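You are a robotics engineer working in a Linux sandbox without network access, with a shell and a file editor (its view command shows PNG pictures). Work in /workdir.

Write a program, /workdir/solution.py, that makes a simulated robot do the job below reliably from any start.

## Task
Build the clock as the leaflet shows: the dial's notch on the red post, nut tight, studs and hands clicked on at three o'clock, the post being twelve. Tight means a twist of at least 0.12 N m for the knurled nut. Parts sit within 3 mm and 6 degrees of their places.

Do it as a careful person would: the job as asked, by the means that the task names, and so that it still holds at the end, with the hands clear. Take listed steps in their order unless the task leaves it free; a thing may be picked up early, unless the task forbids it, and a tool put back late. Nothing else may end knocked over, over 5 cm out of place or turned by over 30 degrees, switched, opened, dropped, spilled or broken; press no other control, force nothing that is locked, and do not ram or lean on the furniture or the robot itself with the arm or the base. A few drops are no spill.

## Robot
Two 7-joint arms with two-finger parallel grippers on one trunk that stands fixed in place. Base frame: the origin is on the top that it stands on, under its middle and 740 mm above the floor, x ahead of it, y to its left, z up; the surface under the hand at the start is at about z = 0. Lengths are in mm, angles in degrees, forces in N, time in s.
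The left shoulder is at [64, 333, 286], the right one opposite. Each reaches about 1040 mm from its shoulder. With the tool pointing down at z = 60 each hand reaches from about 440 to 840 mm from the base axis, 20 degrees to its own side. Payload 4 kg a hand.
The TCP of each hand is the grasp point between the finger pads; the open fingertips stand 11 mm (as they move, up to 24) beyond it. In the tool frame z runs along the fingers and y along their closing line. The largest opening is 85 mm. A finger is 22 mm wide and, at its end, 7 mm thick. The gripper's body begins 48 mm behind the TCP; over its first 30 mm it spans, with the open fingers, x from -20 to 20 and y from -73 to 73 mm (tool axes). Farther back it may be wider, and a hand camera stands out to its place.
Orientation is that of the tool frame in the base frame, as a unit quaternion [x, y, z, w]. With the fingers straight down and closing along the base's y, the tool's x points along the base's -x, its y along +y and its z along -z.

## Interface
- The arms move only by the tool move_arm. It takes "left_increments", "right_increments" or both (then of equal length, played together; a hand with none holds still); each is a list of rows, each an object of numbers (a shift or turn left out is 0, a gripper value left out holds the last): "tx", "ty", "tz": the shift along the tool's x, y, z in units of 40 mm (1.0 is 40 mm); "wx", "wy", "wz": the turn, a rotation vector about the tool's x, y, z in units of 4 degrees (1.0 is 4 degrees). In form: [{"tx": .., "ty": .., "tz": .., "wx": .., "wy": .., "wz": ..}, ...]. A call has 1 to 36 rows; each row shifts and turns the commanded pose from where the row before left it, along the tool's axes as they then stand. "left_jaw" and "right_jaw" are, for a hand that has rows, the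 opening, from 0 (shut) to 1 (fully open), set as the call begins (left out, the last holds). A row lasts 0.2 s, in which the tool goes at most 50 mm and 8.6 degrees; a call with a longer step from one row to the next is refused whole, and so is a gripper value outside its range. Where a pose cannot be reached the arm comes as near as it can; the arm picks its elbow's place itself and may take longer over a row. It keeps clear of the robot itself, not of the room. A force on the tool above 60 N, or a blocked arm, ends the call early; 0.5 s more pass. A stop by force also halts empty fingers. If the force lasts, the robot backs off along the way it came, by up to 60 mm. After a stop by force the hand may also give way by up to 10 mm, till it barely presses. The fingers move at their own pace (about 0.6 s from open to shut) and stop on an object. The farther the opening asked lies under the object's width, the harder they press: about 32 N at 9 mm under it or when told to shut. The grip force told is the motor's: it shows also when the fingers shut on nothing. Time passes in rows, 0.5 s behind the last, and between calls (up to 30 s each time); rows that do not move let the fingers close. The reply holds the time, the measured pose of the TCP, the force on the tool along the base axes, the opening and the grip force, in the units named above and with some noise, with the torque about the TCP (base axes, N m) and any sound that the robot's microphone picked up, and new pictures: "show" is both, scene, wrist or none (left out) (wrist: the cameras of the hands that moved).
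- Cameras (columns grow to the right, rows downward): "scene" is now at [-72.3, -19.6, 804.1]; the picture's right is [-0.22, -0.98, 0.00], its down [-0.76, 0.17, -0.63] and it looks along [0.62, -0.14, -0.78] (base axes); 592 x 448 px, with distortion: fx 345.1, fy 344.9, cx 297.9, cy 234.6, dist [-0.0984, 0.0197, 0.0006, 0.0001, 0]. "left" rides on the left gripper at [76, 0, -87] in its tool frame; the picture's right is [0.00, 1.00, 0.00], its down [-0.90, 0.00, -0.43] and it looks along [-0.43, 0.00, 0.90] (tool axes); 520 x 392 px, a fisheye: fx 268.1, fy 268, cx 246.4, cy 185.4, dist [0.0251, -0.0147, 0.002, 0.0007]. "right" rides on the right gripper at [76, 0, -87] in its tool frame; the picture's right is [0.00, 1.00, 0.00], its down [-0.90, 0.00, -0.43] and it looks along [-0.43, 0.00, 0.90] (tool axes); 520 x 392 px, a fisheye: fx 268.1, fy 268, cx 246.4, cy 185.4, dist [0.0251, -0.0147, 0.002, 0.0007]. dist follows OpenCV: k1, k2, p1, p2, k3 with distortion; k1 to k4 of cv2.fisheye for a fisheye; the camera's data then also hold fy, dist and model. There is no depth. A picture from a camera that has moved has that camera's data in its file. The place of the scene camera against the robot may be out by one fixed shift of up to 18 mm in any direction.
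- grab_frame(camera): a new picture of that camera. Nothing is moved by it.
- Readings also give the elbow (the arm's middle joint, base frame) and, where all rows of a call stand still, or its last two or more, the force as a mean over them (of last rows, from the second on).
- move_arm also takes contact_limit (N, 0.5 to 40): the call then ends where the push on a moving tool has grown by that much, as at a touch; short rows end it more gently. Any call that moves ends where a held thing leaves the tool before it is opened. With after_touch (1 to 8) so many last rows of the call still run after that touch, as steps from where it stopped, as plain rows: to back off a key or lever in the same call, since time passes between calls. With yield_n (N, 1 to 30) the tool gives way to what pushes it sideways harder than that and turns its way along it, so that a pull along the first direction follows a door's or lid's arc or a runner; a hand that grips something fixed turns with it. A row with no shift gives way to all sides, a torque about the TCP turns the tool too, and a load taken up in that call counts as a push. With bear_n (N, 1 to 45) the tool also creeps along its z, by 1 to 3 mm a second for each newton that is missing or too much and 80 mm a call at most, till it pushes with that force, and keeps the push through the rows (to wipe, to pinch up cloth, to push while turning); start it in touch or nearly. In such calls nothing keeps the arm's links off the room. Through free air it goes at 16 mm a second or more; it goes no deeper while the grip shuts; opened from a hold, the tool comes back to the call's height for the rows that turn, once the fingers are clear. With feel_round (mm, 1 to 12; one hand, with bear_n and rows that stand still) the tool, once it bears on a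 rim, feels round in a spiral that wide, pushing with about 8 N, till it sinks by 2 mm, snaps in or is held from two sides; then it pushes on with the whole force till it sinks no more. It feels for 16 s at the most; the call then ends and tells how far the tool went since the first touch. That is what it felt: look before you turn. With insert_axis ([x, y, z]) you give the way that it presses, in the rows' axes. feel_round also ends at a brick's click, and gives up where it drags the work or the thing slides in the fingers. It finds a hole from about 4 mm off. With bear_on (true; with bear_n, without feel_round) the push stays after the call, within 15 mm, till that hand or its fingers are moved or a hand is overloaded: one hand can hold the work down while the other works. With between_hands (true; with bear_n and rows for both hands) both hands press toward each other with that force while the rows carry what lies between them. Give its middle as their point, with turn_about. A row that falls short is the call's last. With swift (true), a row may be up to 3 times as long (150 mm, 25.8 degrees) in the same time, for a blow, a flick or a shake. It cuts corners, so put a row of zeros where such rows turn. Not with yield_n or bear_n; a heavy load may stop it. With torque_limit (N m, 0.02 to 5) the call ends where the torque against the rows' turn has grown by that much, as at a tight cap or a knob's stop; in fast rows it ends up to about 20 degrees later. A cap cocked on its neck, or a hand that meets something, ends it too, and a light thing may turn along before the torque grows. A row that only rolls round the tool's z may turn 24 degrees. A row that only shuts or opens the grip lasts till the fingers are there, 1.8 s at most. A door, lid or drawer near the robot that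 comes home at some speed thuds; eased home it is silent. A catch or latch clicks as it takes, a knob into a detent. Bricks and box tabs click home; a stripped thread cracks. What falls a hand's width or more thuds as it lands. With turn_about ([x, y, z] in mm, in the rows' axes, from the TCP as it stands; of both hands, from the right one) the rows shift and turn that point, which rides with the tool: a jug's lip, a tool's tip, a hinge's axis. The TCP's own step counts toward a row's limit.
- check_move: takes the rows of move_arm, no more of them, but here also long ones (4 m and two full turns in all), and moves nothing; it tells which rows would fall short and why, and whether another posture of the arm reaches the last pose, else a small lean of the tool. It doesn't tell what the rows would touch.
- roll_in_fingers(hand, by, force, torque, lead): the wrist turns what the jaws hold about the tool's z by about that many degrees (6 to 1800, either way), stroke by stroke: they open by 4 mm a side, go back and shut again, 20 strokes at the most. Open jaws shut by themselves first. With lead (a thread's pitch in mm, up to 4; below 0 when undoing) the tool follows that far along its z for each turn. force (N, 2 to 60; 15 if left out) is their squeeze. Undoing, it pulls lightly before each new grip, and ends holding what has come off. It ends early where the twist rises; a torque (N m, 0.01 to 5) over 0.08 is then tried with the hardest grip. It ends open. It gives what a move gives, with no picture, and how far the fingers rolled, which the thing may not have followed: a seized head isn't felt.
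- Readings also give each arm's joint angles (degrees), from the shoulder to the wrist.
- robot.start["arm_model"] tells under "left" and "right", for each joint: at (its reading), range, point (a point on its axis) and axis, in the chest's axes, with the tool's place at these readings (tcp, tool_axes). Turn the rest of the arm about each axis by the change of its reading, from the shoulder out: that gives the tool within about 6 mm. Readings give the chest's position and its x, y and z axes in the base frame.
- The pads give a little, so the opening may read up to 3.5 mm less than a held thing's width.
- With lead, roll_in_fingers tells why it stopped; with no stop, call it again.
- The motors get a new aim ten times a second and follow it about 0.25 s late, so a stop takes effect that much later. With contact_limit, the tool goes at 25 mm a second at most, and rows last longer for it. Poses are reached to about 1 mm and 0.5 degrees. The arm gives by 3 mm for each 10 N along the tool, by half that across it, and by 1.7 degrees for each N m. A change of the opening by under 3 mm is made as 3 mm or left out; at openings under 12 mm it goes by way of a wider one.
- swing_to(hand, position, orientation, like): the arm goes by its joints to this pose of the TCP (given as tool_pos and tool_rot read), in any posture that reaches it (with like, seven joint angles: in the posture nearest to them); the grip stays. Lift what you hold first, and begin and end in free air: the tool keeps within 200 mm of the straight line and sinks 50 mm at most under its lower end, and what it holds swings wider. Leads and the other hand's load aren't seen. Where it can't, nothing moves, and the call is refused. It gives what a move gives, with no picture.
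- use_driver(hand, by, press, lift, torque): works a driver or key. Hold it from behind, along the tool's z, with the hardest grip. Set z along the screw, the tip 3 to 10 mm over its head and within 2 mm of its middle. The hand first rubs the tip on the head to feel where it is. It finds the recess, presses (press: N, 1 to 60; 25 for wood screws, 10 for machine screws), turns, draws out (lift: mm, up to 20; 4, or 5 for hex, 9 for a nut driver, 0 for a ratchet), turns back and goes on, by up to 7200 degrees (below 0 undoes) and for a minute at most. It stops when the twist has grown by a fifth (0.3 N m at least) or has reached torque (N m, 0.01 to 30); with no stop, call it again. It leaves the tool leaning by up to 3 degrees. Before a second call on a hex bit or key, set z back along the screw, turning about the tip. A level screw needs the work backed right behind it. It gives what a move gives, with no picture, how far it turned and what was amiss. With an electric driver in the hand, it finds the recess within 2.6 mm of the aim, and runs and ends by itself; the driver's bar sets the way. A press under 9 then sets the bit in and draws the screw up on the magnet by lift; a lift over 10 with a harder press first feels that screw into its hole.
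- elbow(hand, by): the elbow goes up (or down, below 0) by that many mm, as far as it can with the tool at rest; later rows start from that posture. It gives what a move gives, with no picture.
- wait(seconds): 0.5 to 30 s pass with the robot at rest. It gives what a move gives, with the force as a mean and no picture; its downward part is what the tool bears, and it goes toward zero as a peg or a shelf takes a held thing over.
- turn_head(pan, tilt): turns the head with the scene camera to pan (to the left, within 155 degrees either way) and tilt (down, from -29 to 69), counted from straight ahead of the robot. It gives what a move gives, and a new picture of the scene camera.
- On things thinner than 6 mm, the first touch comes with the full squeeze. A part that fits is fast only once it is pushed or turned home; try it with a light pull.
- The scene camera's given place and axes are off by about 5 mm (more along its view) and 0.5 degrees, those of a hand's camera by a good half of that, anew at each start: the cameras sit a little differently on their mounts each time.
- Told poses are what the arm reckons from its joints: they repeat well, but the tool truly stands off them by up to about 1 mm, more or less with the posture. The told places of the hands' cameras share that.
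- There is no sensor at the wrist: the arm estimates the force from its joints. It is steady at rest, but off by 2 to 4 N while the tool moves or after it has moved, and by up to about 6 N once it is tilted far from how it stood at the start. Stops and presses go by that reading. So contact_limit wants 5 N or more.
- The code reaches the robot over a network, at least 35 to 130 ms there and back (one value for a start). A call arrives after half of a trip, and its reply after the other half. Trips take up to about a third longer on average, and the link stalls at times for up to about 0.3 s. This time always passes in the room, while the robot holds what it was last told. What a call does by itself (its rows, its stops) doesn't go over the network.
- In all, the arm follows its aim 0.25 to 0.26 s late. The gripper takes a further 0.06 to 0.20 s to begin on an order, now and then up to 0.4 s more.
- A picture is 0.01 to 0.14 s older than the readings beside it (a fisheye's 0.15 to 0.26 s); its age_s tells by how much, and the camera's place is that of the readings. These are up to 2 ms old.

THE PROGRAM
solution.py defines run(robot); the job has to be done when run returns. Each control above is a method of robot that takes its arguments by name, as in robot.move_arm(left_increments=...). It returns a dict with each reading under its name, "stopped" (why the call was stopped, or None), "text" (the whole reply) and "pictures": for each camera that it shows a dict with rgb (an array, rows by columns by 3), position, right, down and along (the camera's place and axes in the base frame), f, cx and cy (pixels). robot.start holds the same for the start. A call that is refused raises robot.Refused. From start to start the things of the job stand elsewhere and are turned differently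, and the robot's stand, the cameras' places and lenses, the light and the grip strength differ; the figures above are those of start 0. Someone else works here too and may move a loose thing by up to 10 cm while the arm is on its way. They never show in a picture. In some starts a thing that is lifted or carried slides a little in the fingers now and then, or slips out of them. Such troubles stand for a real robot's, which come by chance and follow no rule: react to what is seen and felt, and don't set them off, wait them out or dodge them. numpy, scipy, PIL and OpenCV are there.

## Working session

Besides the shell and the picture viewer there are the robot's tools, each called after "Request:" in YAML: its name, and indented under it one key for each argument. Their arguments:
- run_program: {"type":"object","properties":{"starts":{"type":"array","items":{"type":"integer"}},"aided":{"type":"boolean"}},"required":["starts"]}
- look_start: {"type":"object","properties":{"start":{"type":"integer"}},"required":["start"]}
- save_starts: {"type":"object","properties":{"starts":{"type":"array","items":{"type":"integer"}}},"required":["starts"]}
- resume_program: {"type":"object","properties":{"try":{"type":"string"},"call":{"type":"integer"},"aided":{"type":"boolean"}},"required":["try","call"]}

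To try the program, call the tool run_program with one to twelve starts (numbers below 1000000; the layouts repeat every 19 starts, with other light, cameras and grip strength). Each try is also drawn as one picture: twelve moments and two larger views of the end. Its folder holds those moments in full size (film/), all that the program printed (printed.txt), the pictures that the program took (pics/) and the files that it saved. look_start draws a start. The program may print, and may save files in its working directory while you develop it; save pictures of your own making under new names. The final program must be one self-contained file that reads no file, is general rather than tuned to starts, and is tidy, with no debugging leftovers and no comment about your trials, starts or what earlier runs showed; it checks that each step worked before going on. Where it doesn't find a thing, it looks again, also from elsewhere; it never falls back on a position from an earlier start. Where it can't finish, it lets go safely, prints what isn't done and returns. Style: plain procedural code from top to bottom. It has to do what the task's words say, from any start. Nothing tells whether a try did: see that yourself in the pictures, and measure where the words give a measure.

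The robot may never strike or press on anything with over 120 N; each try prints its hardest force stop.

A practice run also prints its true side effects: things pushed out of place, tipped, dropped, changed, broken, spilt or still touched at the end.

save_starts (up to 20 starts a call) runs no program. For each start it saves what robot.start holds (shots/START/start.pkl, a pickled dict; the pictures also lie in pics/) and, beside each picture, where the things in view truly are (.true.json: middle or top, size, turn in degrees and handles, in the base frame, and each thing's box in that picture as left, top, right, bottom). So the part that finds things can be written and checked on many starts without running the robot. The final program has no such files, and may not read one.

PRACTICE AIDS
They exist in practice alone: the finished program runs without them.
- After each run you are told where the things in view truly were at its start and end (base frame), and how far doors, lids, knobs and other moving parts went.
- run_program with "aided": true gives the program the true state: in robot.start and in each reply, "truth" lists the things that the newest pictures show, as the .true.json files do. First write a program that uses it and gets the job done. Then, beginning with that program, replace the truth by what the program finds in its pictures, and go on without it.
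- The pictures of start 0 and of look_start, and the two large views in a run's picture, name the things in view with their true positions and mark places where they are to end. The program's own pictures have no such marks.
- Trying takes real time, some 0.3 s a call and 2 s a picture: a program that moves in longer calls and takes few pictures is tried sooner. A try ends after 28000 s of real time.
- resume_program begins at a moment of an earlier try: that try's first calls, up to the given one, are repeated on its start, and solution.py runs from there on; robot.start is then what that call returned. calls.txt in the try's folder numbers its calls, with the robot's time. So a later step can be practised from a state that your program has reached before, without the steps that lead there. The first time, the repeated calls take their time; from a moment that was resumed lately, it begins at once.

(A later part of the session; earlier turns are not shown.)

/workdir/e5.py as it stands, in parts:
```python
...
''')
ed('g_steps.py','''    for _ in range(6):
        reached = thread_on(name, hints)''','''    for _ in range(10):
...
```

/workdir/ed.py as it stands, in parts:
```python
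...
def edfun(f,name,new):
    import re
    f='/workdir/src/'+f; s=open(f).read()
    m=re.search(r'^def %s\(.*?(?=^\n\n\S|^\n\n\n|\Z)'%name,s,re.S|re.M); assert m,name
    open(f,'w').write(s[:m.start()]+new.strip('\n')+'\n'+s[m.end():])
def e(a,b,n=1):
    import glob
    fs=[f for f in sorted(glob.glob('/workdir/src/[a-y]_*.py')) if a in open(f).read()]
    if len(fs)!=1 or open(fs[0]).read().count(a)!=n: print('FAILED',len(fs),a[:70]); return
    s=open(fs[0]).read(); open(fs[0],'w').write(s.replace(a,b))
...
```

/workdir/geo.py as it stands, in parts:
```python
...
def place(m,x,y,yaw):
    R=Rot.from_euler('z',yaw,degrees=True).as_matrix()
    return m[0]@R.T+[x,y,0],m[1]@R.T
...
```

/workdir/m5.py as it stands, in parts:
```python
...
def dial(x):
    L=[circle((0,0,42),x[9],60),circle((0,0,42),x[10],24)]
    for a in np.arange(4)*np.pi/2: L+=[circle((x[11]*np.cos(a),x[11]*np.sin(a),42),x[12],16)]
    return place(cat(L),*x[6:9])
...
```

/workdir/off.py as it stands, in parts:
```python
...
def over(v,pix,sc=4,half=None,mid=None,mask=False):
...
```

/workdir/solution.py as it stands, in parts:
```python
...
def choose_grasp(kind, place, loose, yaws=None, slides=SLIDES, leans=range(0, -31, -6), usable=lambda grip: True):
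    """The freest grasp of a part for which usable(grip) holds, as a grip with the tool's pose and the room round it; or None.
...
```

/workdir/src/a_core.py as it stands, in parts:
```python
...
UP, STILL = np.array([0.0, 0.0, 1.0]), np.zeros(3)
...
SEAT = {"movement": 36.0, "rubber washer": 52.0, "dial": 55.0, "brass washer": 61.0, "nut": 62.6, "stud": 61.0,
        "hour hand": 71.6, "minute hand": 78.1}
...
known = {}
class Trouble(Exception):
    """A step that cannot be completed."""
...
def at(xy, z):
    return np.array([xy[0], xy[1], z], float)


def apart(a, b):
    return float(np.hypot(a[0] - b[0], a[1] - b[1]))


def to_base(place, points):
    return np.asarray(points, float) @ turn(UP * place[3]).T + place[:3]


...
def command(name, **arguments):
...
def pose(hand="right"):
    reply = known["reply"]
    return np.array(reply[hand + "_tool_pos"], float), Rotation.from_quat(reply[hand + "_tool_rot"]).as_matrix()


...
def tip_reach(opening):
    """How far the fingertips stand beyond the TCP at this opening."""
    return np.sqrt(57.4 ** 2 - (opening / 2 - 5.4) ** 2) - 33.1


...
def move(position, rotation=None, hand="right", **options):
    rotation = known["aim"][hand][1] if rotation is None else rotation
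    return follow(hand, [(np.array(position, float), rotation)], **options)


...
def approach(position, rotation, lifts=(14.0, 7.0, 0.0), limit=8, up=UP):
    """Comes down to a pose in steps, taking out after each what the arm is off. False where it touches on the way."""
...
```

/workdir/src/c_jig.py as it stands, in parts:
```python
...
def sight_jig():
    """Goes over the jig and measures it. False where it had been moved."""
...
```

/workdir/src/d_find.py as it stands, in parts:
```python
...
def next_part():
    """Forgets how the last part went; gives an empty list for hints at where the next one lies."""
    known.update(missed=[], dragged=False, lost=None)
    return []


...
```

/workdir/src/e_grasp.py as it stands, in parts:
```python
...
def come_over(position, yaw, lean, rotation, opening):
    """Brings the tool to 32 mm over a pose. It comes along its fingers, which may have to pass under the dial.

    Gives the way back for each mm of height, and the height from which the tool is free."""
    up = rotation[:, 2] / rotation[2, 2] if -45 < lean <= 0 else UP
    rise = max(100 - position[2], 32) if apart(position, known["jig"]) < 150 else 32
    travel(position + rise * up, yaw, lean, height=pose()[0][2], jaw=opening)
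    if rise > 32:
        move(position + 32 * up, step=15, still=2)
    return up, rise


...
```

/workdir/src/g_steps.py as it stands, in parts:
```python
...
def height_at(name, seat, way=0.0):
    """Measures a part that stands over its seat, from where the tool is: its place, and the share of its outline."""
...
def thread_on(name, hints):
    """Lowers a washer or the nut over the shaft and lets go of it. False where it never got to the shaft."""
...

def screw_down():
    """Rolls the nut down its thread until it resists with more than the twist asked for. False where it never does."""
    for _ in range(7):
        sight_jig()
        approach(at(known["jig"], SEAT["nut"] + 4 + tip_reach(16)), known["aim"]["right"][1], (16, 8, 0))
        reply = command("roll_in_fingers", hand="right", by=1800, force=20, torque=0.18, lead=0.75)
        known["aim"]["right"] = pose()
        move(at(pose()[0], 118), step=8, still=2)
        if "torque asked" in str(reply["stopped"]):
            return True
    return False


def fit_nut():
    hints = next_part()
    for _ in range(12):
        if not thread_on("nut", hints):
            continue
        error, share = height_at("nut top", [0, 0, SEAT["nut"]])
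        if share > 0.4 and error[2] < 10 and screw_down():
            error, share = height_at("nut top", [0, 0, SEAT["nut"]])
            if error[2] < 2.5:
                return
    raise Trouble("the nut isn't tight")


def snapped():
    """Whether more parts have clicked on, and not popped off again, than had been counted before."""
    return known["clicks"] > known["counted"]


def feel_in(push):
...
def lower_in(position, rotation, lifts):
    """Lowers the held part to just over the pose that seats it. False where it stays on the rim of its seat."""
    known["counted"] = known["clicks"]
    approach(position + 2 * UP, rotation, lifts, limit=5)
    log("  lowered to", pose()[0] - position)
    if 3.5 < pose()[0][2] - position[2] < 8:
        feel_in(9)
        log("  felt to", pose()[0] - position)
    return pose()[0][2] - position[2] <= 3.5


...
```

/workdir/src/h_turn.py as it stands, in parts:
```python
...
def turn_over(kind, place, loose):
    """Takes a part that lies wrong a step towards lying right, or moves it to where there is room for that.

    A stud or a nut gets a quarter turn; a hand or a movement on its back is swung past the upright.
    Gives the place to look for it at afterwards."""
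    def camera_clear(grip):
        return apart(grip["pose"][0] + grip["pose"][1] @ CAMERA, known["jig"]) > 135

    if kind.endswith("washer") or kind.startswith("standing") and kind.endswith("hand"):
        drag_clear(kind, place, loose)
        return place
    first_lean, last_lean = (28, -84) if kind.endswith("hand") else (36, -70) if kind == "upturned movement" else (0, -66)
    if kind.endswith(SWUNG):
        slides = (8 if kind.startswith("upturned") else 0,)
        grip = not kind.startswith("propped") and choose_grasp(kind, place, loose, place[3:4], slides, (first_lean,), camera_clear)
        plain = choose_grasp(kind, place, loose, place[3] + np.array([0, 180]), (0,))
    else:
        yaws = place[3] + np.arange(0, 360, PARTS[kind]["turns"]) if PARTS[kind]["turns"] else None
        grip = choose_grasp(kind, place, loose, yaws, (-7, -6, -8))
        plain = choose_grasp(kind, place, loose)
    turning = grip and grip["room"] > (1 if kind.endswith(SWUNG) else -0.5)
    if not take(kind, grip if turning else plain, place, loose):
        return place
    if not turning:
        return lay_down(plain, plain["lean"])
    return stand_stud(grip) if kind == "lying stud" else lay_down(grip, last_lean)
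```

```bash
cd /workdir && cat src/d_find.py; cat pl.py; cat ed.py; cat sh.sh; cat build.py
```

```text
# ---------------------------------------------------------------- finding the parts

def hand_outline(tip, widest, half_width):
    """The outline of a clock hand that points along x from its hub."""
    return np.vstack([ring(6, 5.5, 2, count=24)[[4, 5, 6, 7, 8, 16, 17, 18, 19, 20]],
                      path([(-7, 3.2), (-16, 3.2), (-16, -3.2), (-7, -3.2)], 5.5, 2, 2),
                      path([(7, -3.2), (widest, -half_width), (tip, 0), (widest, half_width), (7, 3.2)], 5.5, 2, 3)])


def on_edge(outline):
    """The two faces of a hand's blade as it stands on its edge."""
    blade = [row for side in (1, -1) for row in outline[HUB_POINTS:] if side * row[1] > 1.5 and row[0] > -16]
    return np.array([[x, np.sign(y), 6 + abs(y), 90 * np.sign(y), 2 * abs(y)] for x, y, *_ in blade])


def upturned_movement_outline():
    """The outline of a movement that lies on its shaft and one edge, sloping down along x."""
    corners, tops, depths = [-24.5, -12.6, 12.6, 24.5], [42, 52.6, 24.1, 10.6], [0, 24, 24, 0]
    sides = [[x, side * 27.8, np.interp(x, corners, tops), side * 90, np.interp(x, corners, depths)]
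             for side in (1, -1) for x in range(-20, 21, 4)]
    ends = [[corners[end], y, tops[end], way, 0] for end, way in ((3, 0), (0, 180)) for y in range(-24, 25, 4)]
    return np.array(sides + ends)


def end_face(x, radius, height, offsets):
    """Edge points on an end face of a round part that lies along x, its axis at this height."""
    return [[x, y, height + np.sqrt(radius ** 2 - y ** 2), 180 * (x < 0), 2 * np.sqrt(radius ** 2 - y ** 2)] for y in offsets]


def flanks(radius, height, offsets):
    """Edge points on both sides of a round part that lies along x."""
    return [[x, side * radius, height, side * 90, 0] for side in (1, -1) for x in offsets]


LYING_STUD = np.array(flanks(6, 6, range(-2, 4)) + flanks(1.9, 6, (6, 7, 8)) + end_face(-4, 5, 6, range(-3, 4))
                      + end_face(4, 6, 6, (-4.5, -3.5, 3.5, 4.5)) + end_face(8.8, 2, 6, (-0.5, 0.5)), float)
LYING_NUT = np.array(flanks(7.8, 8, range(-2, 3)) + end_face(-4, 7.8, 8, range(-5, 6)) + end_face(4, 7.8, 8, range(-5, 6)), float)


def part(outline, layer, shapes, length, width, turns=0, tips=(1.5, 3.5), squeeze=9):
    """How a part looks and how it is held.

    length is how far it reaches from its middle, width what the fingers span, turns the angle by which its looks
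    repeat; tips are the heights over its underside that the fingertips may go down to."""
    rim = 2.5 + width / 12
    return dict(outline=outline, layer=layer, pattern=rimmed(rim, *shapes), size=length + rim, width=width, turns=turns,
                tips=tips, squeeze=squeeze)


# A part's place is the middle of its underside (of a hand's hub, of a stud's head). A lying stud's pin points along its yaw.
PARTS = {
    "movement": part(box(27.8, 27.8, 15.6, 15.2), darkness, [strip(-28, 28, 28)], 42, 56, 90, tips=(8.5, 11.5)),
    "upturned movement": part(upturned_movement_outline(), darkness, [strip(-24, 24, 28)], 42, 56, 360, tips=(11.5,)),
    "standing movement": part(box(7.8, 27.8, 55.6, 55.2), darkness, [strip(-11, 11, 33)], 42, 56, 180, tips=(20,)),
    "rubber washer": part(ring(10.8, 2.5, 2.5), darkness, [disc(11, 4.5)], 11, 22, tips=(-3,), squeeze=3),
    "brass washer": part(ring(8.3, 1.6, 1.6), yellowness, [disc(8, 4)], 8, 16, tips=(-3,)),
    "nut": part(ring(7.85, 8, 7.6), yellowness, [disc(7.8, 3.5)], 8, 16),
    "nut top": part(ring(7.6, 7), gleam, [disc(7.8, 3.5)], 8, 16),
    "lying nut": part(LYING_NUT, yellowness, [strip(-4, 4, 8)], 9, 16, 180, tips=(3, 5)),
    "stud": part(ring(5.7, 8, 7.6), yellowness, [disc(6)], 6, 12),
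    "pin-up stud": part(ring(6.35, 8, 7.6), yellowness, [disc(6)], 6, 12),
    "lying stud": part(LYING_STUD, yellowness, [strip(-4, 4, 6), strip(4, 9, 2)], 9, 12, 360, tips=(1.5, 3)),
    "hour hand": part(hand_outline(45, 24, 5.5), darkness, [disc(6), strip(-16, 42, 3.5), strip(14, 32, 5)],
                      42, 12, 360, tips=(1.2,)),
    "minute hand": part(hand_outline(64, 35, 4.2), darkness, [disc(6), strip(-16, 58, 3.5)], 58, 12, 360, tips=(1.2,)),
}
HANDS, WASHERS = ("hour hand", "minute hand"), ("rubber washer", "brass washer")
COLLAR = 3.5                                    # how far a hand's hub stands out under its blade
HUB_POINTS = 10                                 # the first rows of a hand's outline, which lie on its hub
PARTS.update({"propped " + name: PARTS[name] for name in HANDS + WASHERS})
PARTS.update({"upturned " + name: dict(PARTS[name], outline=PARTS[name]["outline"] - [0, 0, COLLAR, 0, 0]) for name in HANDS})
PARTS.update({"standing " + name: part(on_edge(PARTS[name]["outline"]), darkness, [strip(-16, tip, 1.5), strip(-6, 6, 3.5)],
                                       tip, 12, 360) for name, tip in zip(HANDS, (43, 62))})


def spot(name, view, middle, z, reach, scale, count=1):
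    """The likeliest places of a part that lies at about the height z, each with its score."""
    part = PARTS[name]
    middle_z = np.mean(part["outline"][:, 2] - part["outline"][:, 4] / 2)
    yaws = np.arange(0, part["turns"] or 1, min(250 / part["size"], 10))
    image = brassiness(view) if part["layer"] is yellowness else part["layer"](view)
    peaks = match(view, image, middle, z + middle_z, reach, scale, part["pattern"], part["size"], yaws, count)
    return [(place - [0, 0, middle_z, 0], score) for place, score in peaks]


def measure(name, views, place, play=3.0, shift=3.0):
    """A part's place as these views show it, and the share of its outline that they show there."""
    part = PARTS[name]
    widths = (7, 4, 3, 2, 2) if name.endswith("movement") else (4, 3, 2, 2)
    spread = [shift, shift, play, 6 * bool(part["turns"]), 3 * play * (not name.endswith("hand")), 3 * play][:len(place)]
    return fit_place(views, part["layer"], part["outline"], place, spread, widths)


def best_of(results):
    """Of these results, the first one whose last entry is highest."""
    return results[int(np.argmax([result[-1] for result in results]))]


def clearest(name, view, places):
    """Of these places, the one where the view shows a part's outline most clearly."""
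    image = PARTS[name]["layer"](view)
    return max(places, key=lambda place: contrast(view, image, PARTS[name]["outline"], place))


def locate(name, views, guess):
    """Measures a part near a guess, from a view straight above it and a slanting one.

    The larger parts may lie aslant and cast shadows, so their fit is begun from several places."""
    size, origin = PARTS[name]["size"], camera_pose(views[0])[0]
    place, _ = spot(name, views[0], guess, guess[2], 30 if name.endswith("movement") else 9 + size / 8, 0.3 + size / 100)[0]
    ray, starts = np.r_[(origin - place[:3]) / (origin[2] - place[2]), 0, 0, 0], [np.r_[place, 0, 0]]
    if name in HANDS:
        starts += [np.r_[place, 0, pitch] for pitch in (8, -8, 18, -18)]
    if name == "movement":
        starts += [np.r_[to_base(place, far * heading(way)), place[3], 0, 0] for far in (7, 14) for way in (0, 90, 180, 270)]
    if name == "upturned movement":
        starts += [np.r_[place[:3], place[3] + way, 0, 0] for way in (90, 180, 270)]
    starts = [clearest(name, views[1], [start + rise * ray for rise in range(-12, 17)]) for start in starts]
    place, share = best_of([measure(name, views, start if size > 30 else start[:4]) for start in starts])
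    if name in WASHERS and share < 0.7:
        starts = [np.r_[place, 32 * heading(way)[:2]] for way in range(0, 360, 45)]
        starts = [clearest(name, views[1], [start + rise * ray for rise in range(-8, 11)]) for start in starts]
        leaning = best_of([measure(name, views, start, 5.0) for start in starts])
        if leaning[1] > share + 0.2:
            return leaning
    return place, share


def brass_kinds(view, place):
    """What a brass part may be, by its middle as seen from straight above."""
    def rings(layer, *radii):
        image = layer(view)
        return [sample(image, project(view, to_base(place, ring(radius, 6)[:, :3]))) for radius in radii]

    middle, face, ground = (np.median(values) for values in rings(yellowness, 1.5, 4.8, 11))
    pin, head, outside = rings(brightness, 1.8, 3.7, 11)
    if middle - ground < 0.75 * (face - ground):
        return ["nut" if pin.mean() < 0.8 * np.median(outside) else "brass washer"]
    shade = pin.mean() / head.mean()
    if head.std() > 0.05 * head.mean() or shade > 1.08:
        return ["lying stud"]
    return ["pin-up stud"] * bool(shade < 0.962) + ["stud"] * bool(shade > 0.936)


def identify(name, views, guess):
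    """What lies near a guess, of the parts that look like this one: its kind, its place and its outline's share.

    A hand looks much the same from its other end, so it is tried from there as well."""
    kinds = HANDS if name in HANDS else [name] + ["upturned movement", "standing movement"] * (name == "movement")
    if PARTS[name]["layer"] is yellowness:
        guess = locate(name, views, guess)[0][:4]
        kinds = brass_kinds(views[0], guess)
        kinds += ["lying nut"] * (name == "nut" and kinds != ["nut"])
    found = [(kind, *locate(kind, views, guess)) for kind in kinds]
    if name in HANDS:
        found += [(kind, *locate(kind, views, to_base(place, [0.7 * PARTS[kind]["size"], 0, 0]))) for kind, place, _ in found]
    return best_of([(kind, place, share) for kind, place, share in found if kind != "movement" or np.hypot(*place[4:]) < 38])


def levels_under(place):
    """The heights of the surfaces that a part may lie on at this place."""
    u, v, _ = to_local(known["board"], place[:3])
    levels = [top for x, y, half_x, half_y, top in [BOARD, RACK, BAR] + HAND_RESTS
              if abs(u - x) < half_x + 4 and abs(v - y) < half_y + 4]
    if abs(u) > BOARD[2] - 4 or abs(v) > BOARD[3] - 4:
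        levels.append(0)
    return levels + JIG_LEVELS if apart(place, known["jig"]) < 125 else levels


def how_hand_lies(name, place, views):
    """Tells whether a hand lies on its rest, on its hub, on its back or propped on something.

    On its back, its blade is level with the foot of its hub instead of the top."""
    def drawing(view, values):
        outline = PARTS[name]["outline"].copy()
        outline[:HUB_POINTS, 4] += COLLAR
        outline[HUB_POINTS:, 2] -= values[6]
        return draw(view, outline, values[:6])

    values, _ = fit(views, darkness, drawing, np.r_[place, COLLAR / 2], [3, 3, 3, 6, 0, 9, 5], (3, 2, 2))
    z, pitch = values[2] + 1, values[5] + 1
    level = min(levels_under(place), key=lambda level: abs(level - z))
    flat = np.r_[place[:2], level, place[3], 0, 0]
    log("  lies", z, pitch, values[6])
    if abs(z - level) > 3.5 or not -3.5 < pitch < 8:
        return "propped " + name, place + [0, 0, 1.4, 0, 0, 1]
    if values[6] > COLLAR / 3:
        return "upturned " + name, flat
    return name, flat if level == HAND_RESTS[0][4] else flat + [0, 0, 0.4, 0, 0, pitch]


def shaft_behind(place, views):
    """The place of a movement that stands on its side, taken so that its shaft points against its yaw."""
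    def brass(place):
        shaft = to_base(place, [[-far, 0, 28] for far in range(10, 26, 2)])
        return sum(sample(brassiness(view), project(view, shaft)).sum() for view in views)

    return max(place, place * [1, 1, 1, 1, -1, -1] + [0, 0, 0, 180, 0, 0], key=brass)


def how_it_lies(kind, place, views):
    """A measured part's kind and its place, put level on the surface under it where one fits. A stud may stand on its pin."""
    if kind in HANDS:
        return how_hand_lies(kind, place, views)
    place = shaft_behind(place, views) if kind == "standing movement" else np.r_[place, 0, 0][:6]
    if np.hypot(*place[4:]) > (12 if kind in WASHERS else 4.5):
        return "propped " * (kind in WASHERS) + kind, place
    levels, z = levels_under(place), place[2] + 0.8
    level = min(levels + [level + 5 for level in levels if kind == "stud"], key=lambda level: abs(level - z))
    return kind, np.r_[place[:2], level if abs(level - z) < (12 if kind in WASHERS else 3) else z, place[3], 0, 0]


def on_clock(view, place):
    """Whether the line of sight to a place passes through what has been built so far."""
    origin, radius = camera_pose(view)[0], DIAL_RADIUS + 5 if "dial" in known["fitted"] else 45
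    ray = (place[:3] - origin) / (origin[2] - place[2])
    return any(apart(origin + ray * (origin[2] - z), known["jig"]) < radius for z in (50, 70))


def built_in(name, place):
    """Whether what looks like this part at this place belongs to the clock already."""
    x, y, z = to_local(known["jig"], place[:3])
    if name in HANDS:
        off_three = wrap(place[3] - known["jig"][3] + 90, 180)
        return "hour hand" in known["fitted"] and abs(x) < 8 and -60 < y < 25 and abs(off_three) < 15
    seats = [STILL] + [HOLE_RADIUS * heading(way) for way in known["studded"]]
    return PARTS[name]["layer"] is yellowness and z > 45 and any(apart((x, y), seat) < 9 for seat in seats)


def candidates(name, view, clock_too=False):
    """The places in a look-out view that may hold a loose part, the likeliest first."""
    scale = 1.3 + PARTS[name]["size"] / 40
    peaks = [(place, score) for place, score in spot(name, view, view["tool"][0], 10, 270, scale, 12)
             if np.all(np.abs(to_local(known["board"], place[:3])[:2]) < [520, 190]) and not on_clock(view, place)]
    if clock_too:
        z, reach = (61, DIAL_RADIUS) if "dial" in known["fitted"] else (48 if known["fitted"] else 40, 50)
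        peaks += [peak for peak in spot(name, view, known["jig"], z, reach, scale, 8) if not built_in(name, peak[0])]
    fits = [(score, *measure(name, [view], place, 1.0)) for place, score in peaks]
    found = sorted(((score * (0.2 + share), place) for score, place, share in fits), key=lambda entry: -entry[0])
    log("  candidates", name, [(round(m, 2), np.round(to_local(known["board"], p[:3])).tolist()) for m, p in found[:6]])
    return [place for merit, place in found if merit > 0.05]


def close_views(guess):
    """A view from straight above a point and a slanting one.

    After a missed grasp they are taken from another side, and beside the clock from the side that the dial doesn't hide."""
    lean, roll = lean_for(guess), (np.clip(roll_now(), 150, 210), 250, 110)[len(known["missed"]) % 3]
    z, over = max(guess[2] + 70, 120 if apart(guess, known["jig"]) < 230 else 85), guess[:3]
    if "dial" in known["fitted"] and guess[2] < 40 and apart(guess, known["jig"]) < 120:
        inward = angle_of(known["jig"][:3] - over)
        over, roll = over - 15 * heading(inward), roll if lean else np.clip(roll_of(inward, guess), 60, 300)
    yaw = bearing(guess) + roll
    travel(at(over, z) - at(downward(yaw, lean) @ CAMERA, 0), yaw, lean, jaw=85)
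    above = look()
    travel(at(guess, z), yaw, lean, height=z)
    return above, look()


def next_part():
    """Forgets how the last part went; gives an empty list for hints at where the next one lies."""
    known.update(missed=[], dragged=False, lost=None)
    return []


def guesses(name, hints):
    """Yields places to look for a part at: round where it left the fingers, the hints, then what the look-outs suggest."""
    lost, known["lost"] = known["lost"], None
    if lost is not None:
        found = candidates(name, look_out(*to_local(known["board"], at(lost, 190))), apart(lost, known["jig"]) < 150)
        yield from sorted([place for place in found if apart(place, lost) < 120][:3], key=lambda place: apart(place, lost))
    yield from hints
    for lookout in LOOKOUTS:
        yield from candidates(name, look_out(*lookout))[:3]
    yield from candidates(name, look_out(*to_local(known["board"], at(known["jig"], 190))), True)[:5]


def standing_hand(kind, views, guess):
    """The place of a hand on its edge, and how much darker than the ground it is on the side where that shows least."""
    place, _ = locate(kind, views, spot(kind, views[0], guess, guess[2], 60, 0.9)[0][0])
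    sides = np.split(PARTS[kind]["outline"], 2)
    return place, min(np.mean([contrast(view, darkness(view), side, place) for view in views]) for side in sides)


def find(name, hints=()):
    """Searches for a loose part; gives its kind, its place and the two close views of it.

    A hand on its edge is a mere line, so it is only looked for where nothing else was recognised."""
    tried, unclear = [], []
    for guess in guesses(name, hints):
        if all(apart(guess, other) > 8 for other in tried):
            tried.append(guess)
            views = close_views(guess)
            kind, place, share = identify(name, views, guess)
            log("  found", kind, place, share)
            if share <= (0.4 if name == "stud" else 0.45):
                unclear.append((views, guess))
            elif kind.endswith(name) and not (name in ("stud", "minute hand") and built_in(name, place)):
                return (*how_it_lies(kind, place, views), views)
    if name in HANDS and unclear:
        views, place, dark = best_of([(views, *standing_hand("standing " + name, views, guess)) for views, guess in unclear])
        log("  standing", place, dark)
        if dark > 0.07:
            return "standing " + name, place, views
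    raise Trouble("the %s is nowhere in sight" % name)
_bo=bring_over
RNG=np.random.RandomState()
DROPS={}
PLAN={'movement':['side'],'brass washer':['plate'],'nut':['plate'],'stud':['plate',None,'plate',None,'plate'],'hour hand':['near'],'minute hand':['near']}
def bring_over(grip, seat, ways):
    how=DROPS[grip['kind']].pop(0) if DROPS.get(grip['kind']) else None
    if not how or abs(grip['lean'])>40: return _bo(grip, seat, ways)
    jig,b,w=known['jig'],known['board'][3],PARTS[grip['kind']]['width']
    if how=='plate':
        rot=downward(b,-25); up=rot[:,2]/rot[2,2]
        P=at(jig,RNG.uniform(14,22)+4*(w==16))+(82+w/2+RNG.uniform(0.5,3))*heading(b)+RNG.uniform(-55,55)*heading(b+90)
        p=P-rot@grip['offset']
        travel(p+70*up,b,-25); move(p,step=10,still=1); set_jaw(w+10); shift(70*up,step=12)
    elif how=='near':
        yaw=bearing(jig)+RNG.uniform(100,260); p=at(jig,112)+RNG.uniform(95,115)*heading(b+RNG.uniform(-35,35))
        travel(p,yaw); set_jaw(w+14)
    elif how=='side':
        p=to_base(known['board'],[RNG.uniform(160,190),RNG.uniform(-70,-20),6+28+3]); yaw=bearing(p)+RNG.uniform(80,100)
        rot=downward(yaw,-84); mid=grip['offset']+[0,0,-8]
        travel(p-rot@mid+40*UP,yaw,-84); shift(-44*UP,step=3,contact_limit=5); set_jaw(60); set_jaw(75); shift(70*UP,step=8)
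    known['lost']=pose()[0]
    look(); T=tru({'movement':'clock movement','nut':'knurled nut','stud':'hour stud'}.get(grip['kind'],grip['kind']))
    T=min(T,key=lambda t:apart(t['centre'],p)+(t['centre'][2]>55)*30) if T else None
    log('DROP',grip['kind'],how,T and (np.round(to_local(jig,T['centre'])),T['centre'],T['tilt']))
    return None
def run(robot):
    begin(robot,STATE)
    RNG.seed(int(abs(robot.start['right_tool_pos'][0]*10)))
    DROPS.update({k:list(v) for k,v in PLAN.items()})
    import traceback
    try:
        if STATE is None: survey(); mark('survey')
        for name, step in STEPS:
            if name in known['fitted']: continue
            step(); known["fitted"].append(name); mark(name.replace(' ','_'))
        print('all done')
    except Trouble as trouble:
        print("Stopped:", trouble, known['fitted'])
    except Exception:
        print(traceback.format_exc()[-900:])
    withdraw()
"""ed(file, old, new): exact, unique replacement"""
def ed(f,a,b,n=1):
    f='/workdir/src/'+f; s=open(f).read()
    assert s.count(a)==n,(f,s.count(a),a[:60])
    open(f,'w').write(s.replace(a,b))
def edfun(f,name,new):
    import re
    f='/workdir/src/'+f; s=open(f).read()
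    m=re.search(r'^def %s\(.*?(?=^\n\n\S|^\n\n\n|\Z)'%name,s,re.S|re.M); assert m,name
    open(f,'w').write(s[:m.start()]+new.strip('\n')+'\n'+s[m.end():])
def e(a,b,n=1):
    import glob
    fs=[f for f in sorted(glob.glob('/workdir/src/[a-y]_*.py')) if a in open(f).read()]
    if len(fs)!=1 or open(fs[0]).read().count(a)!=n: print('FAILED',len(fs),a[:70]); return
    s=open(fs[0]).read(); open(fs[0],'w').write(s.replace(a,b))
def line(start,new):
    """replace the one line that starts (after indentation) with start; new is indented alike"""
    import glob
    hits=[(f,i) for f in sorted(glob.glob('/workdir/src/[a-y]_*.py')) for i,l in enumerate(open(f).read().split('\n')) if l.lstrip().startswith(start)]
    if len(hits)!=1: print('FAILED',len(hits),start[:70]); return
    f,i=hits[0]; L=open(f).read().split('\n'); ind=L[i][:len(L[i])-len(L[i].lstrip())]
    L[i:i+1]=[ind+x if x else '' for x in new.split('\n')] if new is not None else []
    open(f,'w').write('\n'.join(L))
grep -v "^   \[" runs/$1/log.txt | grep -v "candidates\|  track\|last look" | sed "s/'//g; s/np.float64//; s/, entry: \[-*0.0, -*0.0, -*0.0\]//; s/squeeze: [0-9.]*, //; s/\(\.[0-9][0-9]\)[0-9]*/\1/g; s/  */ /g; s/array//g" | cut -c1-150
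"""build.py exp.py [run label|picNo]: solution.py = src + dev hooks + experiment"""
import sys,glob,pickle
s=''.join(open(f).read() for f in sorted(glob.glob('/workdir/src/[a-y]_*.py')))
if len(sys.argv)>1:
    s+='\n'+open('/workdir/src/zdev.py').read()
    st=None
    if len(sys.argv)>2:
        R=glob.glob(f'/workdir/runs/{sys.argv[2]}')[0]
        d=pickle.load(open(f'{R}/v{int(sys.argv[3]):03d}.pkl','rb'))['known'] if sys.argv[3].isdigit() else pickle.load(open(f'{R}/state_{sys.argv[3]}.pkl','rb'))
        d.pop('aim',None); d.pop('truth',None)
        st=pickle.dumps(d); print('resume at call',d['ncall'])
    s+=f'\nSTATE={st!r}\n'+open(sys.argv[1]).read()
open('/workdir/solution.py','w').write(s.rstrip('\n')+'\n')
compile(s,'solution.py','exec')
```

```bash
cd /workdir && cp -r src src_bak079 && python - <<'EOF'
from ed import *
edfun('g_steps.py','screw_down','''
def screw_down(rounds):
    """Rolls the nut down its thread until it resists with more than the twist asked for. False where it never does."""
    for _ in range(rounds):
        sight_jig()
        approach(at(known["jig"], SEAT["nut"] + 4 + tip_reach(16)), known["aim"]["right"][1], (16, 8, 0))
        reply = command("roll_in_fingers", hand="right", by=1800, force=20, torque=0.18, lead=0.75)
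        known["aim"]["right"] = pose()
        move(at(pose()[0], 118), step=8, still=2)
        if "torque asked" in str(reply["stopped"]):
            return True
    return False
''')
edfun('g_steps.py','fit_nut','''
def fit_nut():
    """Screws the nut on. One that slides down the bush and spins there is upside down, and is taken off and turned over."""
    hints, seat = next_part(), [0, 0, SEAT["nut"]]
    for _ in range(20):
        if not thread_on("nut", hints):
            continue
        error, share = height_at("nut top", seat)
        if share < 0.4 or error[2] > 10:
            continue
        slid_down = error[2] < 2.5
        if screw_down(2 if slid_down else 7):
            if height_at("nut top", seat)[0][2] < 2.5:
                return
        elif slid_down:
            hints[:] = [turn_over("nut top", np.r_[to_base(known["jig"], seat), 0, 0, 0], np.empty((0, 3)))]
    raise Trouble("the nut isn't tight")
''')
e('''    up = rotation[:, 2] / rotation[2, 2] if -45 < lean <= 0 else UP
    rise = max(100 - position[2], 32) if apart(position, known["jig"]) < 150 else 32
''','''    rise = max(100 - position[2], 32) if apart(position, known["jig"]) < 150 else 32
    up = rotation[:, 2] / rotation[2, 2] if rise > 45 and -45 < lean <= 0 else UP
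''')
e('"""Brings the tool to 32 mm over a pose. It comes along its fingers, which may have to pass under the dial.',
  '"""Brings the tool to 32 mm over a pose; low beside the jig along its fingers, which may have to pass under the dial.')
e('''    return pose()[0][2] - position[2] <= 3.5
''','''    return pose()[0][2] - position[2] <= 3.5 and apart(pose()[0], position) < 5
''')
e('''(28, -84) if kind.endswith("hand") else (36, -70) if kind == "upturned movement" else (0, -66)''',
  '''(28, -84) if kind.endswith("hand") else (36 * (kind == "upturned movement"), -70)''')
EOF
sh sh.sh 079_start6 | grep -n "mark\|DROP\|height\|Stopped\|found" | head -60; grep -n "DROP nut" -A6 runs/079_start6/log.txt | cut -c1-150
```

```text
4:== mark survey call 16
5: found movement [ 620.63 -164.74 5.72 9.81 -2.6 -1.91] 0.99
7:DROP movement side (([ -89., -214., 25.]), [552.0, -168.0, 25.0], 139)
8: found upturned movement [ 550.39 -182.35 10.21 278.58 -14.03 -6.6 ] 0.70
11: found upturned movement [ 589.55 -226.18 4.33 266.03 -0.56 1.95] 0.86
14: found movement [ 626.99 -181.41 5.74 12.69 0.78 0.13] 1.0
19:== mark movement call 103
20: found rubber washer [ 548.1 -127.73 14.98 0. ] 1.0
27:== mark rubber_washer call 146
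36:== mark dial call 177
37: found nut [ 522.15 -245.5 5.76 0. ] 0.80
38: found brass washer [512.63 -93.1 14.23 0. ] 0.91
40:DROP brass washer plate (([-32., -93., 7.]), [599.0, -293.0, 7.0], 0)
41: found brass washer [ 598.7 -294. 4.7 0. ] 1.0
44: found brass washer [ 598.87 -293.89 3.97 0. ] 1.0
51:== mark brass_washer call 257
52: found nut [ 521.82 -245.84 4.5 0. ] 0.78
54:DROP nut plate (([ -28., -113., 10.]), [583.0, -283.0, 10.0], 180)
55: found nut [ 582.87 -283.93 7.82 0. ] 0.96
59: height nut top [ 0.34 0.57 -0.54 0. ] 0.5
60: found lying stud [ 534.27 -193.63 4.58 343.41] 0.5
61: found lying stud [ 398.84 -114.45 10.7 227.08] 0.5
62: found lying stud [ 423.98 -191.67 9.28 119.41] 0.43
63: found lying nut [ 608.67 -348.7 2.52 162.23] 0.37
64: found pin-up stud [ 519.43 -153.84 4.78 0. ] 0.73
65: found lying stud [ 534.27 -193.34 3.86 345.16] 0.56
66: found lying nut [ 586.24 -437.96 54.12 44.47] 0.42
67:Stopped: the nut is nowhere in sight [movement, rubber washer, dial, brass washer]
351:DROP nut plate (array([ -28., -113.,   10.]), [583.0, -283.0, 10.0], 180)
352-   [276] t449 {right: 15, right_jaw: 1.0} p[566.8, -268.3, 189.7] e[-0.3 -1.  -0.3] F[0.3, -0.4, -0.2] g85.1/0.1  
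353-   [277] pic 63 right ['look_out', 'guesses']
354-  candidates nut [(0.3, [111.0, -4.0, 10.0]), (0.1, [248.0, -53.0, 10.0]), (0.1, [209.0, -34.0, 10.0]), (0.09, [289.0, 38.0, 10.0]), (0.09, [359.0
355-   [278] t453 {right: 15, right_jaw: 1.0} p[614.3, -334.4, 119.9] e[-0.4  0.8 -0.1] F[-0.4, 1.5, 0.3] g85.1/0.1  
356-   [279] pic 64 right ['close_views', 'find']
357-   [280] t455 {right: 4} p[583.9, -283.2, 120.5] e[ 0.9 -0.1  0.5] F[1.1, -0.3, 0.9] g85.1/0.0  
```

```bash
cd /workdir && cat full.py && python build.py full.py 079_start6 brass_washer
```

```text
def run(robot):
    begin(robot,STATE)
    import traceback
    try:
        if STATE is None: survey(); mark('survey')
        for name, step in STEPS:
            if name in known['fitted']: continue
            step(); known["fitted"].append(name); mark(name.replace(' ','_'))
        print('all done')
    except Trouble as trouble:
        print("Stopped:", trouble, known['fitted'])
    except Exception:
        print(traceback.format_exc()[-900:])
    withdraw()
resume at call 257
```

Request:
resume_program:
  try: "079_start6"
  call: 275
  aided: true

```text
start 6: the program ran to its end; ended at 1340 s after 429 calls; force stops 0; side effects: none; picture: runs/080_start6/film.png
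truly, at the start (base frame, mm): clock jig middle [639.0, -385.0, 38.0], turned 135.0 degrees; clock movement middle [621.0, -163.0, 30.0], turned -171.0 degrees; rubber washer middle [549.0, -127.0, 17.0], turned 135.0 degrees; poured dial middle [803.0, -538.0, 39.0], turned 100.0 degrees; brass washer middle [513.0, -92.0, 17.0], turned 135.0 degrees; knurled nut middle [523.0, -245.0, 10.0], turned -86.0 degrees; hour stud middle [535.0, -187.0, 13.0], turned 91.0 degrees; hour stud middle [424.0, -190.0, 13.0], turned -129.0 degrees; hour stud middle [520.0, -153.0, 13.0], turned 124.0 degrees; hour stud middle [398.0, -114.0, 13.0], turned -101.0 degrees; hour hand middle [470.0, -264.0, 21.0], turned 135.0 degrees; minute hand middle [425.0, -297.0, 21.0], turned 45.0 degrees; leaflet middle [400.0, -553.0, 133.0], turned 135.0 degrees; clock work board middle [659.0, -364.0, 18.0], turned 135.0 degrees
truly, at the end (base frame, mm): clock jig middle [639.0, -385.0, 38.0], turned 136.0 degrees; clock movement middle [643.0, -381.0, 60.0], turned 135.0 degrees; rubber washer middle [642.0, -381.0, 54.0], turned 12.0 degrees; poured dial middle [643.0, -381.0, 58.0], turned 136.0 degrees; brass washer middle [643.0, -381.0, 62.0], turned -40.0 degrees; knurled nut middle [643.0, -381.0, 66.0], turned 166.0 degrees; hour stud middle [594.0, -333.0, 62.0], turned 143.0 degrees; hour stud middle [692.0, -429.0, 62.0], turned -36.0 degrees; hour stud middle [595.0, -431.0, 62.0], turned 107.0 degrees; hour stud middle [691.0, -332.0, 62.0], turned 69.0 degrees; hour hand middle [633.0, -371.0, 74.0], turned 135.0 degrees; minute hand middle [626.0, -398.0, 81.0], turned 136.0 degrees; clock work board middle [659.0, -365.0, 18.0], turned 136.0 degrees; leaflet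 middle [400.0, -553.0, 133.0], turned 135.0 degrees
all done
```

```bash
cd /workdir; sh sh.sh 080_start6 | head -40; grep -o "knurled nut [^;]*" runs/080_start6/truth.txt | uniq | head -20
```

```text
 found nut [ 582.98 -283.92 7.94 0. ] 1.0
 grasp ({lean: 0, yaw: 305.8, offset: [0.0, 0.0, 25.7], tips: 1.5, room: 3, opening: 26}, (-54.17))
 in hand nut [0.25 0. ] 0.28 true -0.48
 threaded to 71.39 [-0.04 -0.06 8.8 ]
 height nut top [0.37 1.21 0.52 0. ] 0.67
 grasp ({lean: 0, yaw: 385.8, offset: [-7.0, 0.0, 25.7], tips: 1.5, room: 0.0, opening: 26}, (25.82))
 free spot 106.58 [ 130. -110. 13.] -270.0
 found lying nut [ 641.58 -192.48 5.17 102.96] 0.75
 grasp ({lean: 0, yaw: 0.0, offset: [-7.0, 0.0, 27.2], tips: 3, room: 3, opening: 26}, (-257.03))
 free spot 106.86 [ 130. -110. 13.] -270.0
 found nut [ 640.98 -188.44 7.44 0. ] 0.96
 grasp ({lean: 0, yaw: 165.8, offset: [0.0, 0.0, 25.7], tips: 1.5, room: 3, opening: 26}, (-194.17))
 in hand nut [0.3 0. ] 0.35 true -0.59
 threaded to 69.09 [-0.46 1.11 6.5 ]
 height nut top [0.29 0.79 6.45 0. ] 0.89
 height nut top [0.03 0.24 0.72 0. ] 0.89
== mark nut call 379
 found pin-up stud [ 519.1 -153.84 4.53 0. ] 0.67
 grasp ({lean: 0, yaw: 225.8, offset: [-7.0, -0.0, 25.8], tips: 1.5, room: 3, opening: 22}, (-134.17))
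 free spot 106.44 [ 130. -110. 13.] -270.0
 found lying stud [ 641.84 -192. 4.73 102.12] 0.62
 grasp ({lean: 0, yaw: 0.0, offset: [-7.0, -0.0, 25.8], tips: 1.5, room: 3, opening: 22}, (-257.87))
 in hand stud [-0.14 0. ] 0.5 true -0.54
 lowered to [ 0.54 -0.17 2.11]
 stood at [ 0.54 -0.17 2.11]
 found stud [ 593.04 -333.54 60.55 0. ] 0.76
 grasp ({lean: 0, yaw: 145.8, offset: [0.0, 0.0, 25.8], tips: 1.5, room: 3, opening: 22}, (-214.17))
 in hand stud [0.93 0. ] 0.42 true -0.07
 lowered to [-0.13 -0.22 3.2 ]
 pushed to [-0.13 0.28 -1.9 ] [-2.7 4.4 14.6] False
 pressed to [-0.06 0.67 -0.55] [-2.7 1.5 16.9] True
 found stud [ 423.52 -190.74 10.89 0. ] 0.80
 grasp ({lean: 0, yaw: 225.8, offset: [0.0, 0.0, 25.8], tips: 1.5, room: 3, opening: 22}, (-134.17))
 in hand stud [0.77 0. ] 0.78 true -0.09
 lowered to [ 0.19 -0.28 1.9 ]
 pushed to [ 0.39 -0.38 -1.9 ] [-0.7 -0.9 17.2] True
 found stud [ 398.04 -115.51 10.61 0. ] 0.87
 grasp ({lean: 0, yaw: 235.8, offset: [0.0, 0.0, 25.8], tips: 1.5, room: 3, opening: 22}, (-124.17))
 in hand stud [-1.5 0. ] 1.0 true 0.01
 lowered to [0.18 0.12 2.2 ]
knurled nut [583.0, -283.0, 10.0] y-95.0 t180
knurled nut [584.0, -284.0, 103.0] y150.0 t180
knurled nut [644.0, -383.0, 104.0] y139.0 t180
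knurled nut [643.0, -380.0, 67.0] y143.0 t180
knurled nut [643.0, -382.0, 67.0] y-38.0 t180
knurled nut [643.0, -382.0, 67.0] y143.0 t180
knurled nut [532.0, -194.0, 148.0] y-20.0 t179
knurled nut [642.0, -192.0, 13.0] y-167.0 t90
knurled nut [532.0, -194.0, 150.0] y-44.0 t90
knurled nut [642.0, -188.0, 10.0] y171.0 t0
knurled nut [642.0, -213.0, 103.0] y-158.0 t1
knurled nut [643.0, -383.0, 104.0] y-175.0 t1
knurled nut [643.0, -381.0, 72.0] y-174.0 t0
knurled nut [642.0, -381.0, 70.0] y7.0 t0
knurled nut [643.0, -380.0, 67.0] y-172.0 t0
knurled nut [643.0, -380.0, 66.0] y166.0 t0
knurled nut [643.0, -381.0, 66.0] y165.0 t0
knurled nut [642.0, -381.0, 66.0] y166.0 t0
knurled nut [643.0, -381.0, 66.0] y165.0 t0
knurled nut [642.0, -381.0, 66.0] y165.0 t0
```

```bash
cd /workdir && cat final.py && python final.py; wc solution.py; awk 'length>130' solution.py
```

```text
"""final.py: solution.py = src without the development log lines"""
import glob,re,ast
s=''.join(open(f).read() for f in sorted(glob.glob('/workdir/src/[a-y]_*.py')))
s=''.join(l for l in s.splitlines(True) if not re.match(r'\s*log\(',l))
assert 'log(' not in s.replace('np.log(','') and 'true_offset' not in s and 'truth' not in s
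s=re.sub(r'\n{4,}','\n\n\n',s).rstrip('\n')+'\n'
open('/workdir/solution.py','w').write(s)
tree=ast.parse(s)
# unused locals / unknown names
import builtins
top={n.name for n in tree.body if isinstance(n,(ast.FunctionDef,ast.ClassDef))}
for n in tree.body:
    if isinstance(n,ast.Assign):
        top|={x.id for t in n.targets for x in ast.walk(t) if isinstance(x,ast.Name)}
    if isinstance(n,(ast.Import,ast.ImportFrom)): top|={a.asname or a.name for a in n.names}
loads={x.id for x in ast.walk(tree) if isinstance(x,ast.Name) and isinstance(x.ctx,ast.Load)}
print('unused top:',top-loads-{'run'})
for f in tree.body:
    if isinstance(f,ast.FunctionDef):
        st={x.id for x in ast.walk(f) if isinstance(x,ast.Name) and isinstance(x.ctx,ast.Store)}|{x.arg for x in ast.walk(f) if isinstance(x,ast.arg)}|{x.name for x in ast.walk(f) if isinstance(x,(ast.FunctionDef,ast.ExceptHandler)) and x is not f and x.name}
        ld={x.id for x in ast.walk(f) if isinstance(x,ast.Name) and isinstance(x.ctx,ast.Load)}
        un=st-ld-{'_'}; bad=ld-st-top-set(dir(builtins))
        if un or bad: print(f.name,'unused',un,'unknown',bad)
print(len(s.splitlines()),'lines; longest',max(map(len,s.splitlines())))
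unused top: set()
1902 lines; longest 131
 1902 12331 91846 solution.py
        grip = not kind.startswith("propped") and choose_grasp(kind, place, loose, place[3:4], slides, (first_lean,), camera_clear)
```

```bash
cd /workdir && python - <<'EOF'
from ed import *
e('''        slides = (8 if kind.startswith("upturned") else 0,)
        grip = not kind.startswith("propped") and choose_grasp(kind, place, loose, place[3:4], slides, (first_lean,), camera_clear)
''','''        slides, propped = (8 if kind.startswith("upturned") else 0,), kind.startswith("propped")
        grip = None if propped else choose_grasp(kind, place, loose, place[3:4], slides, (first_lean,), camera_clear)
''')
EOF
python final.py && cp solution.py sol_081.py
```

```text
unused top: set()
1902 lines; longest 130
```

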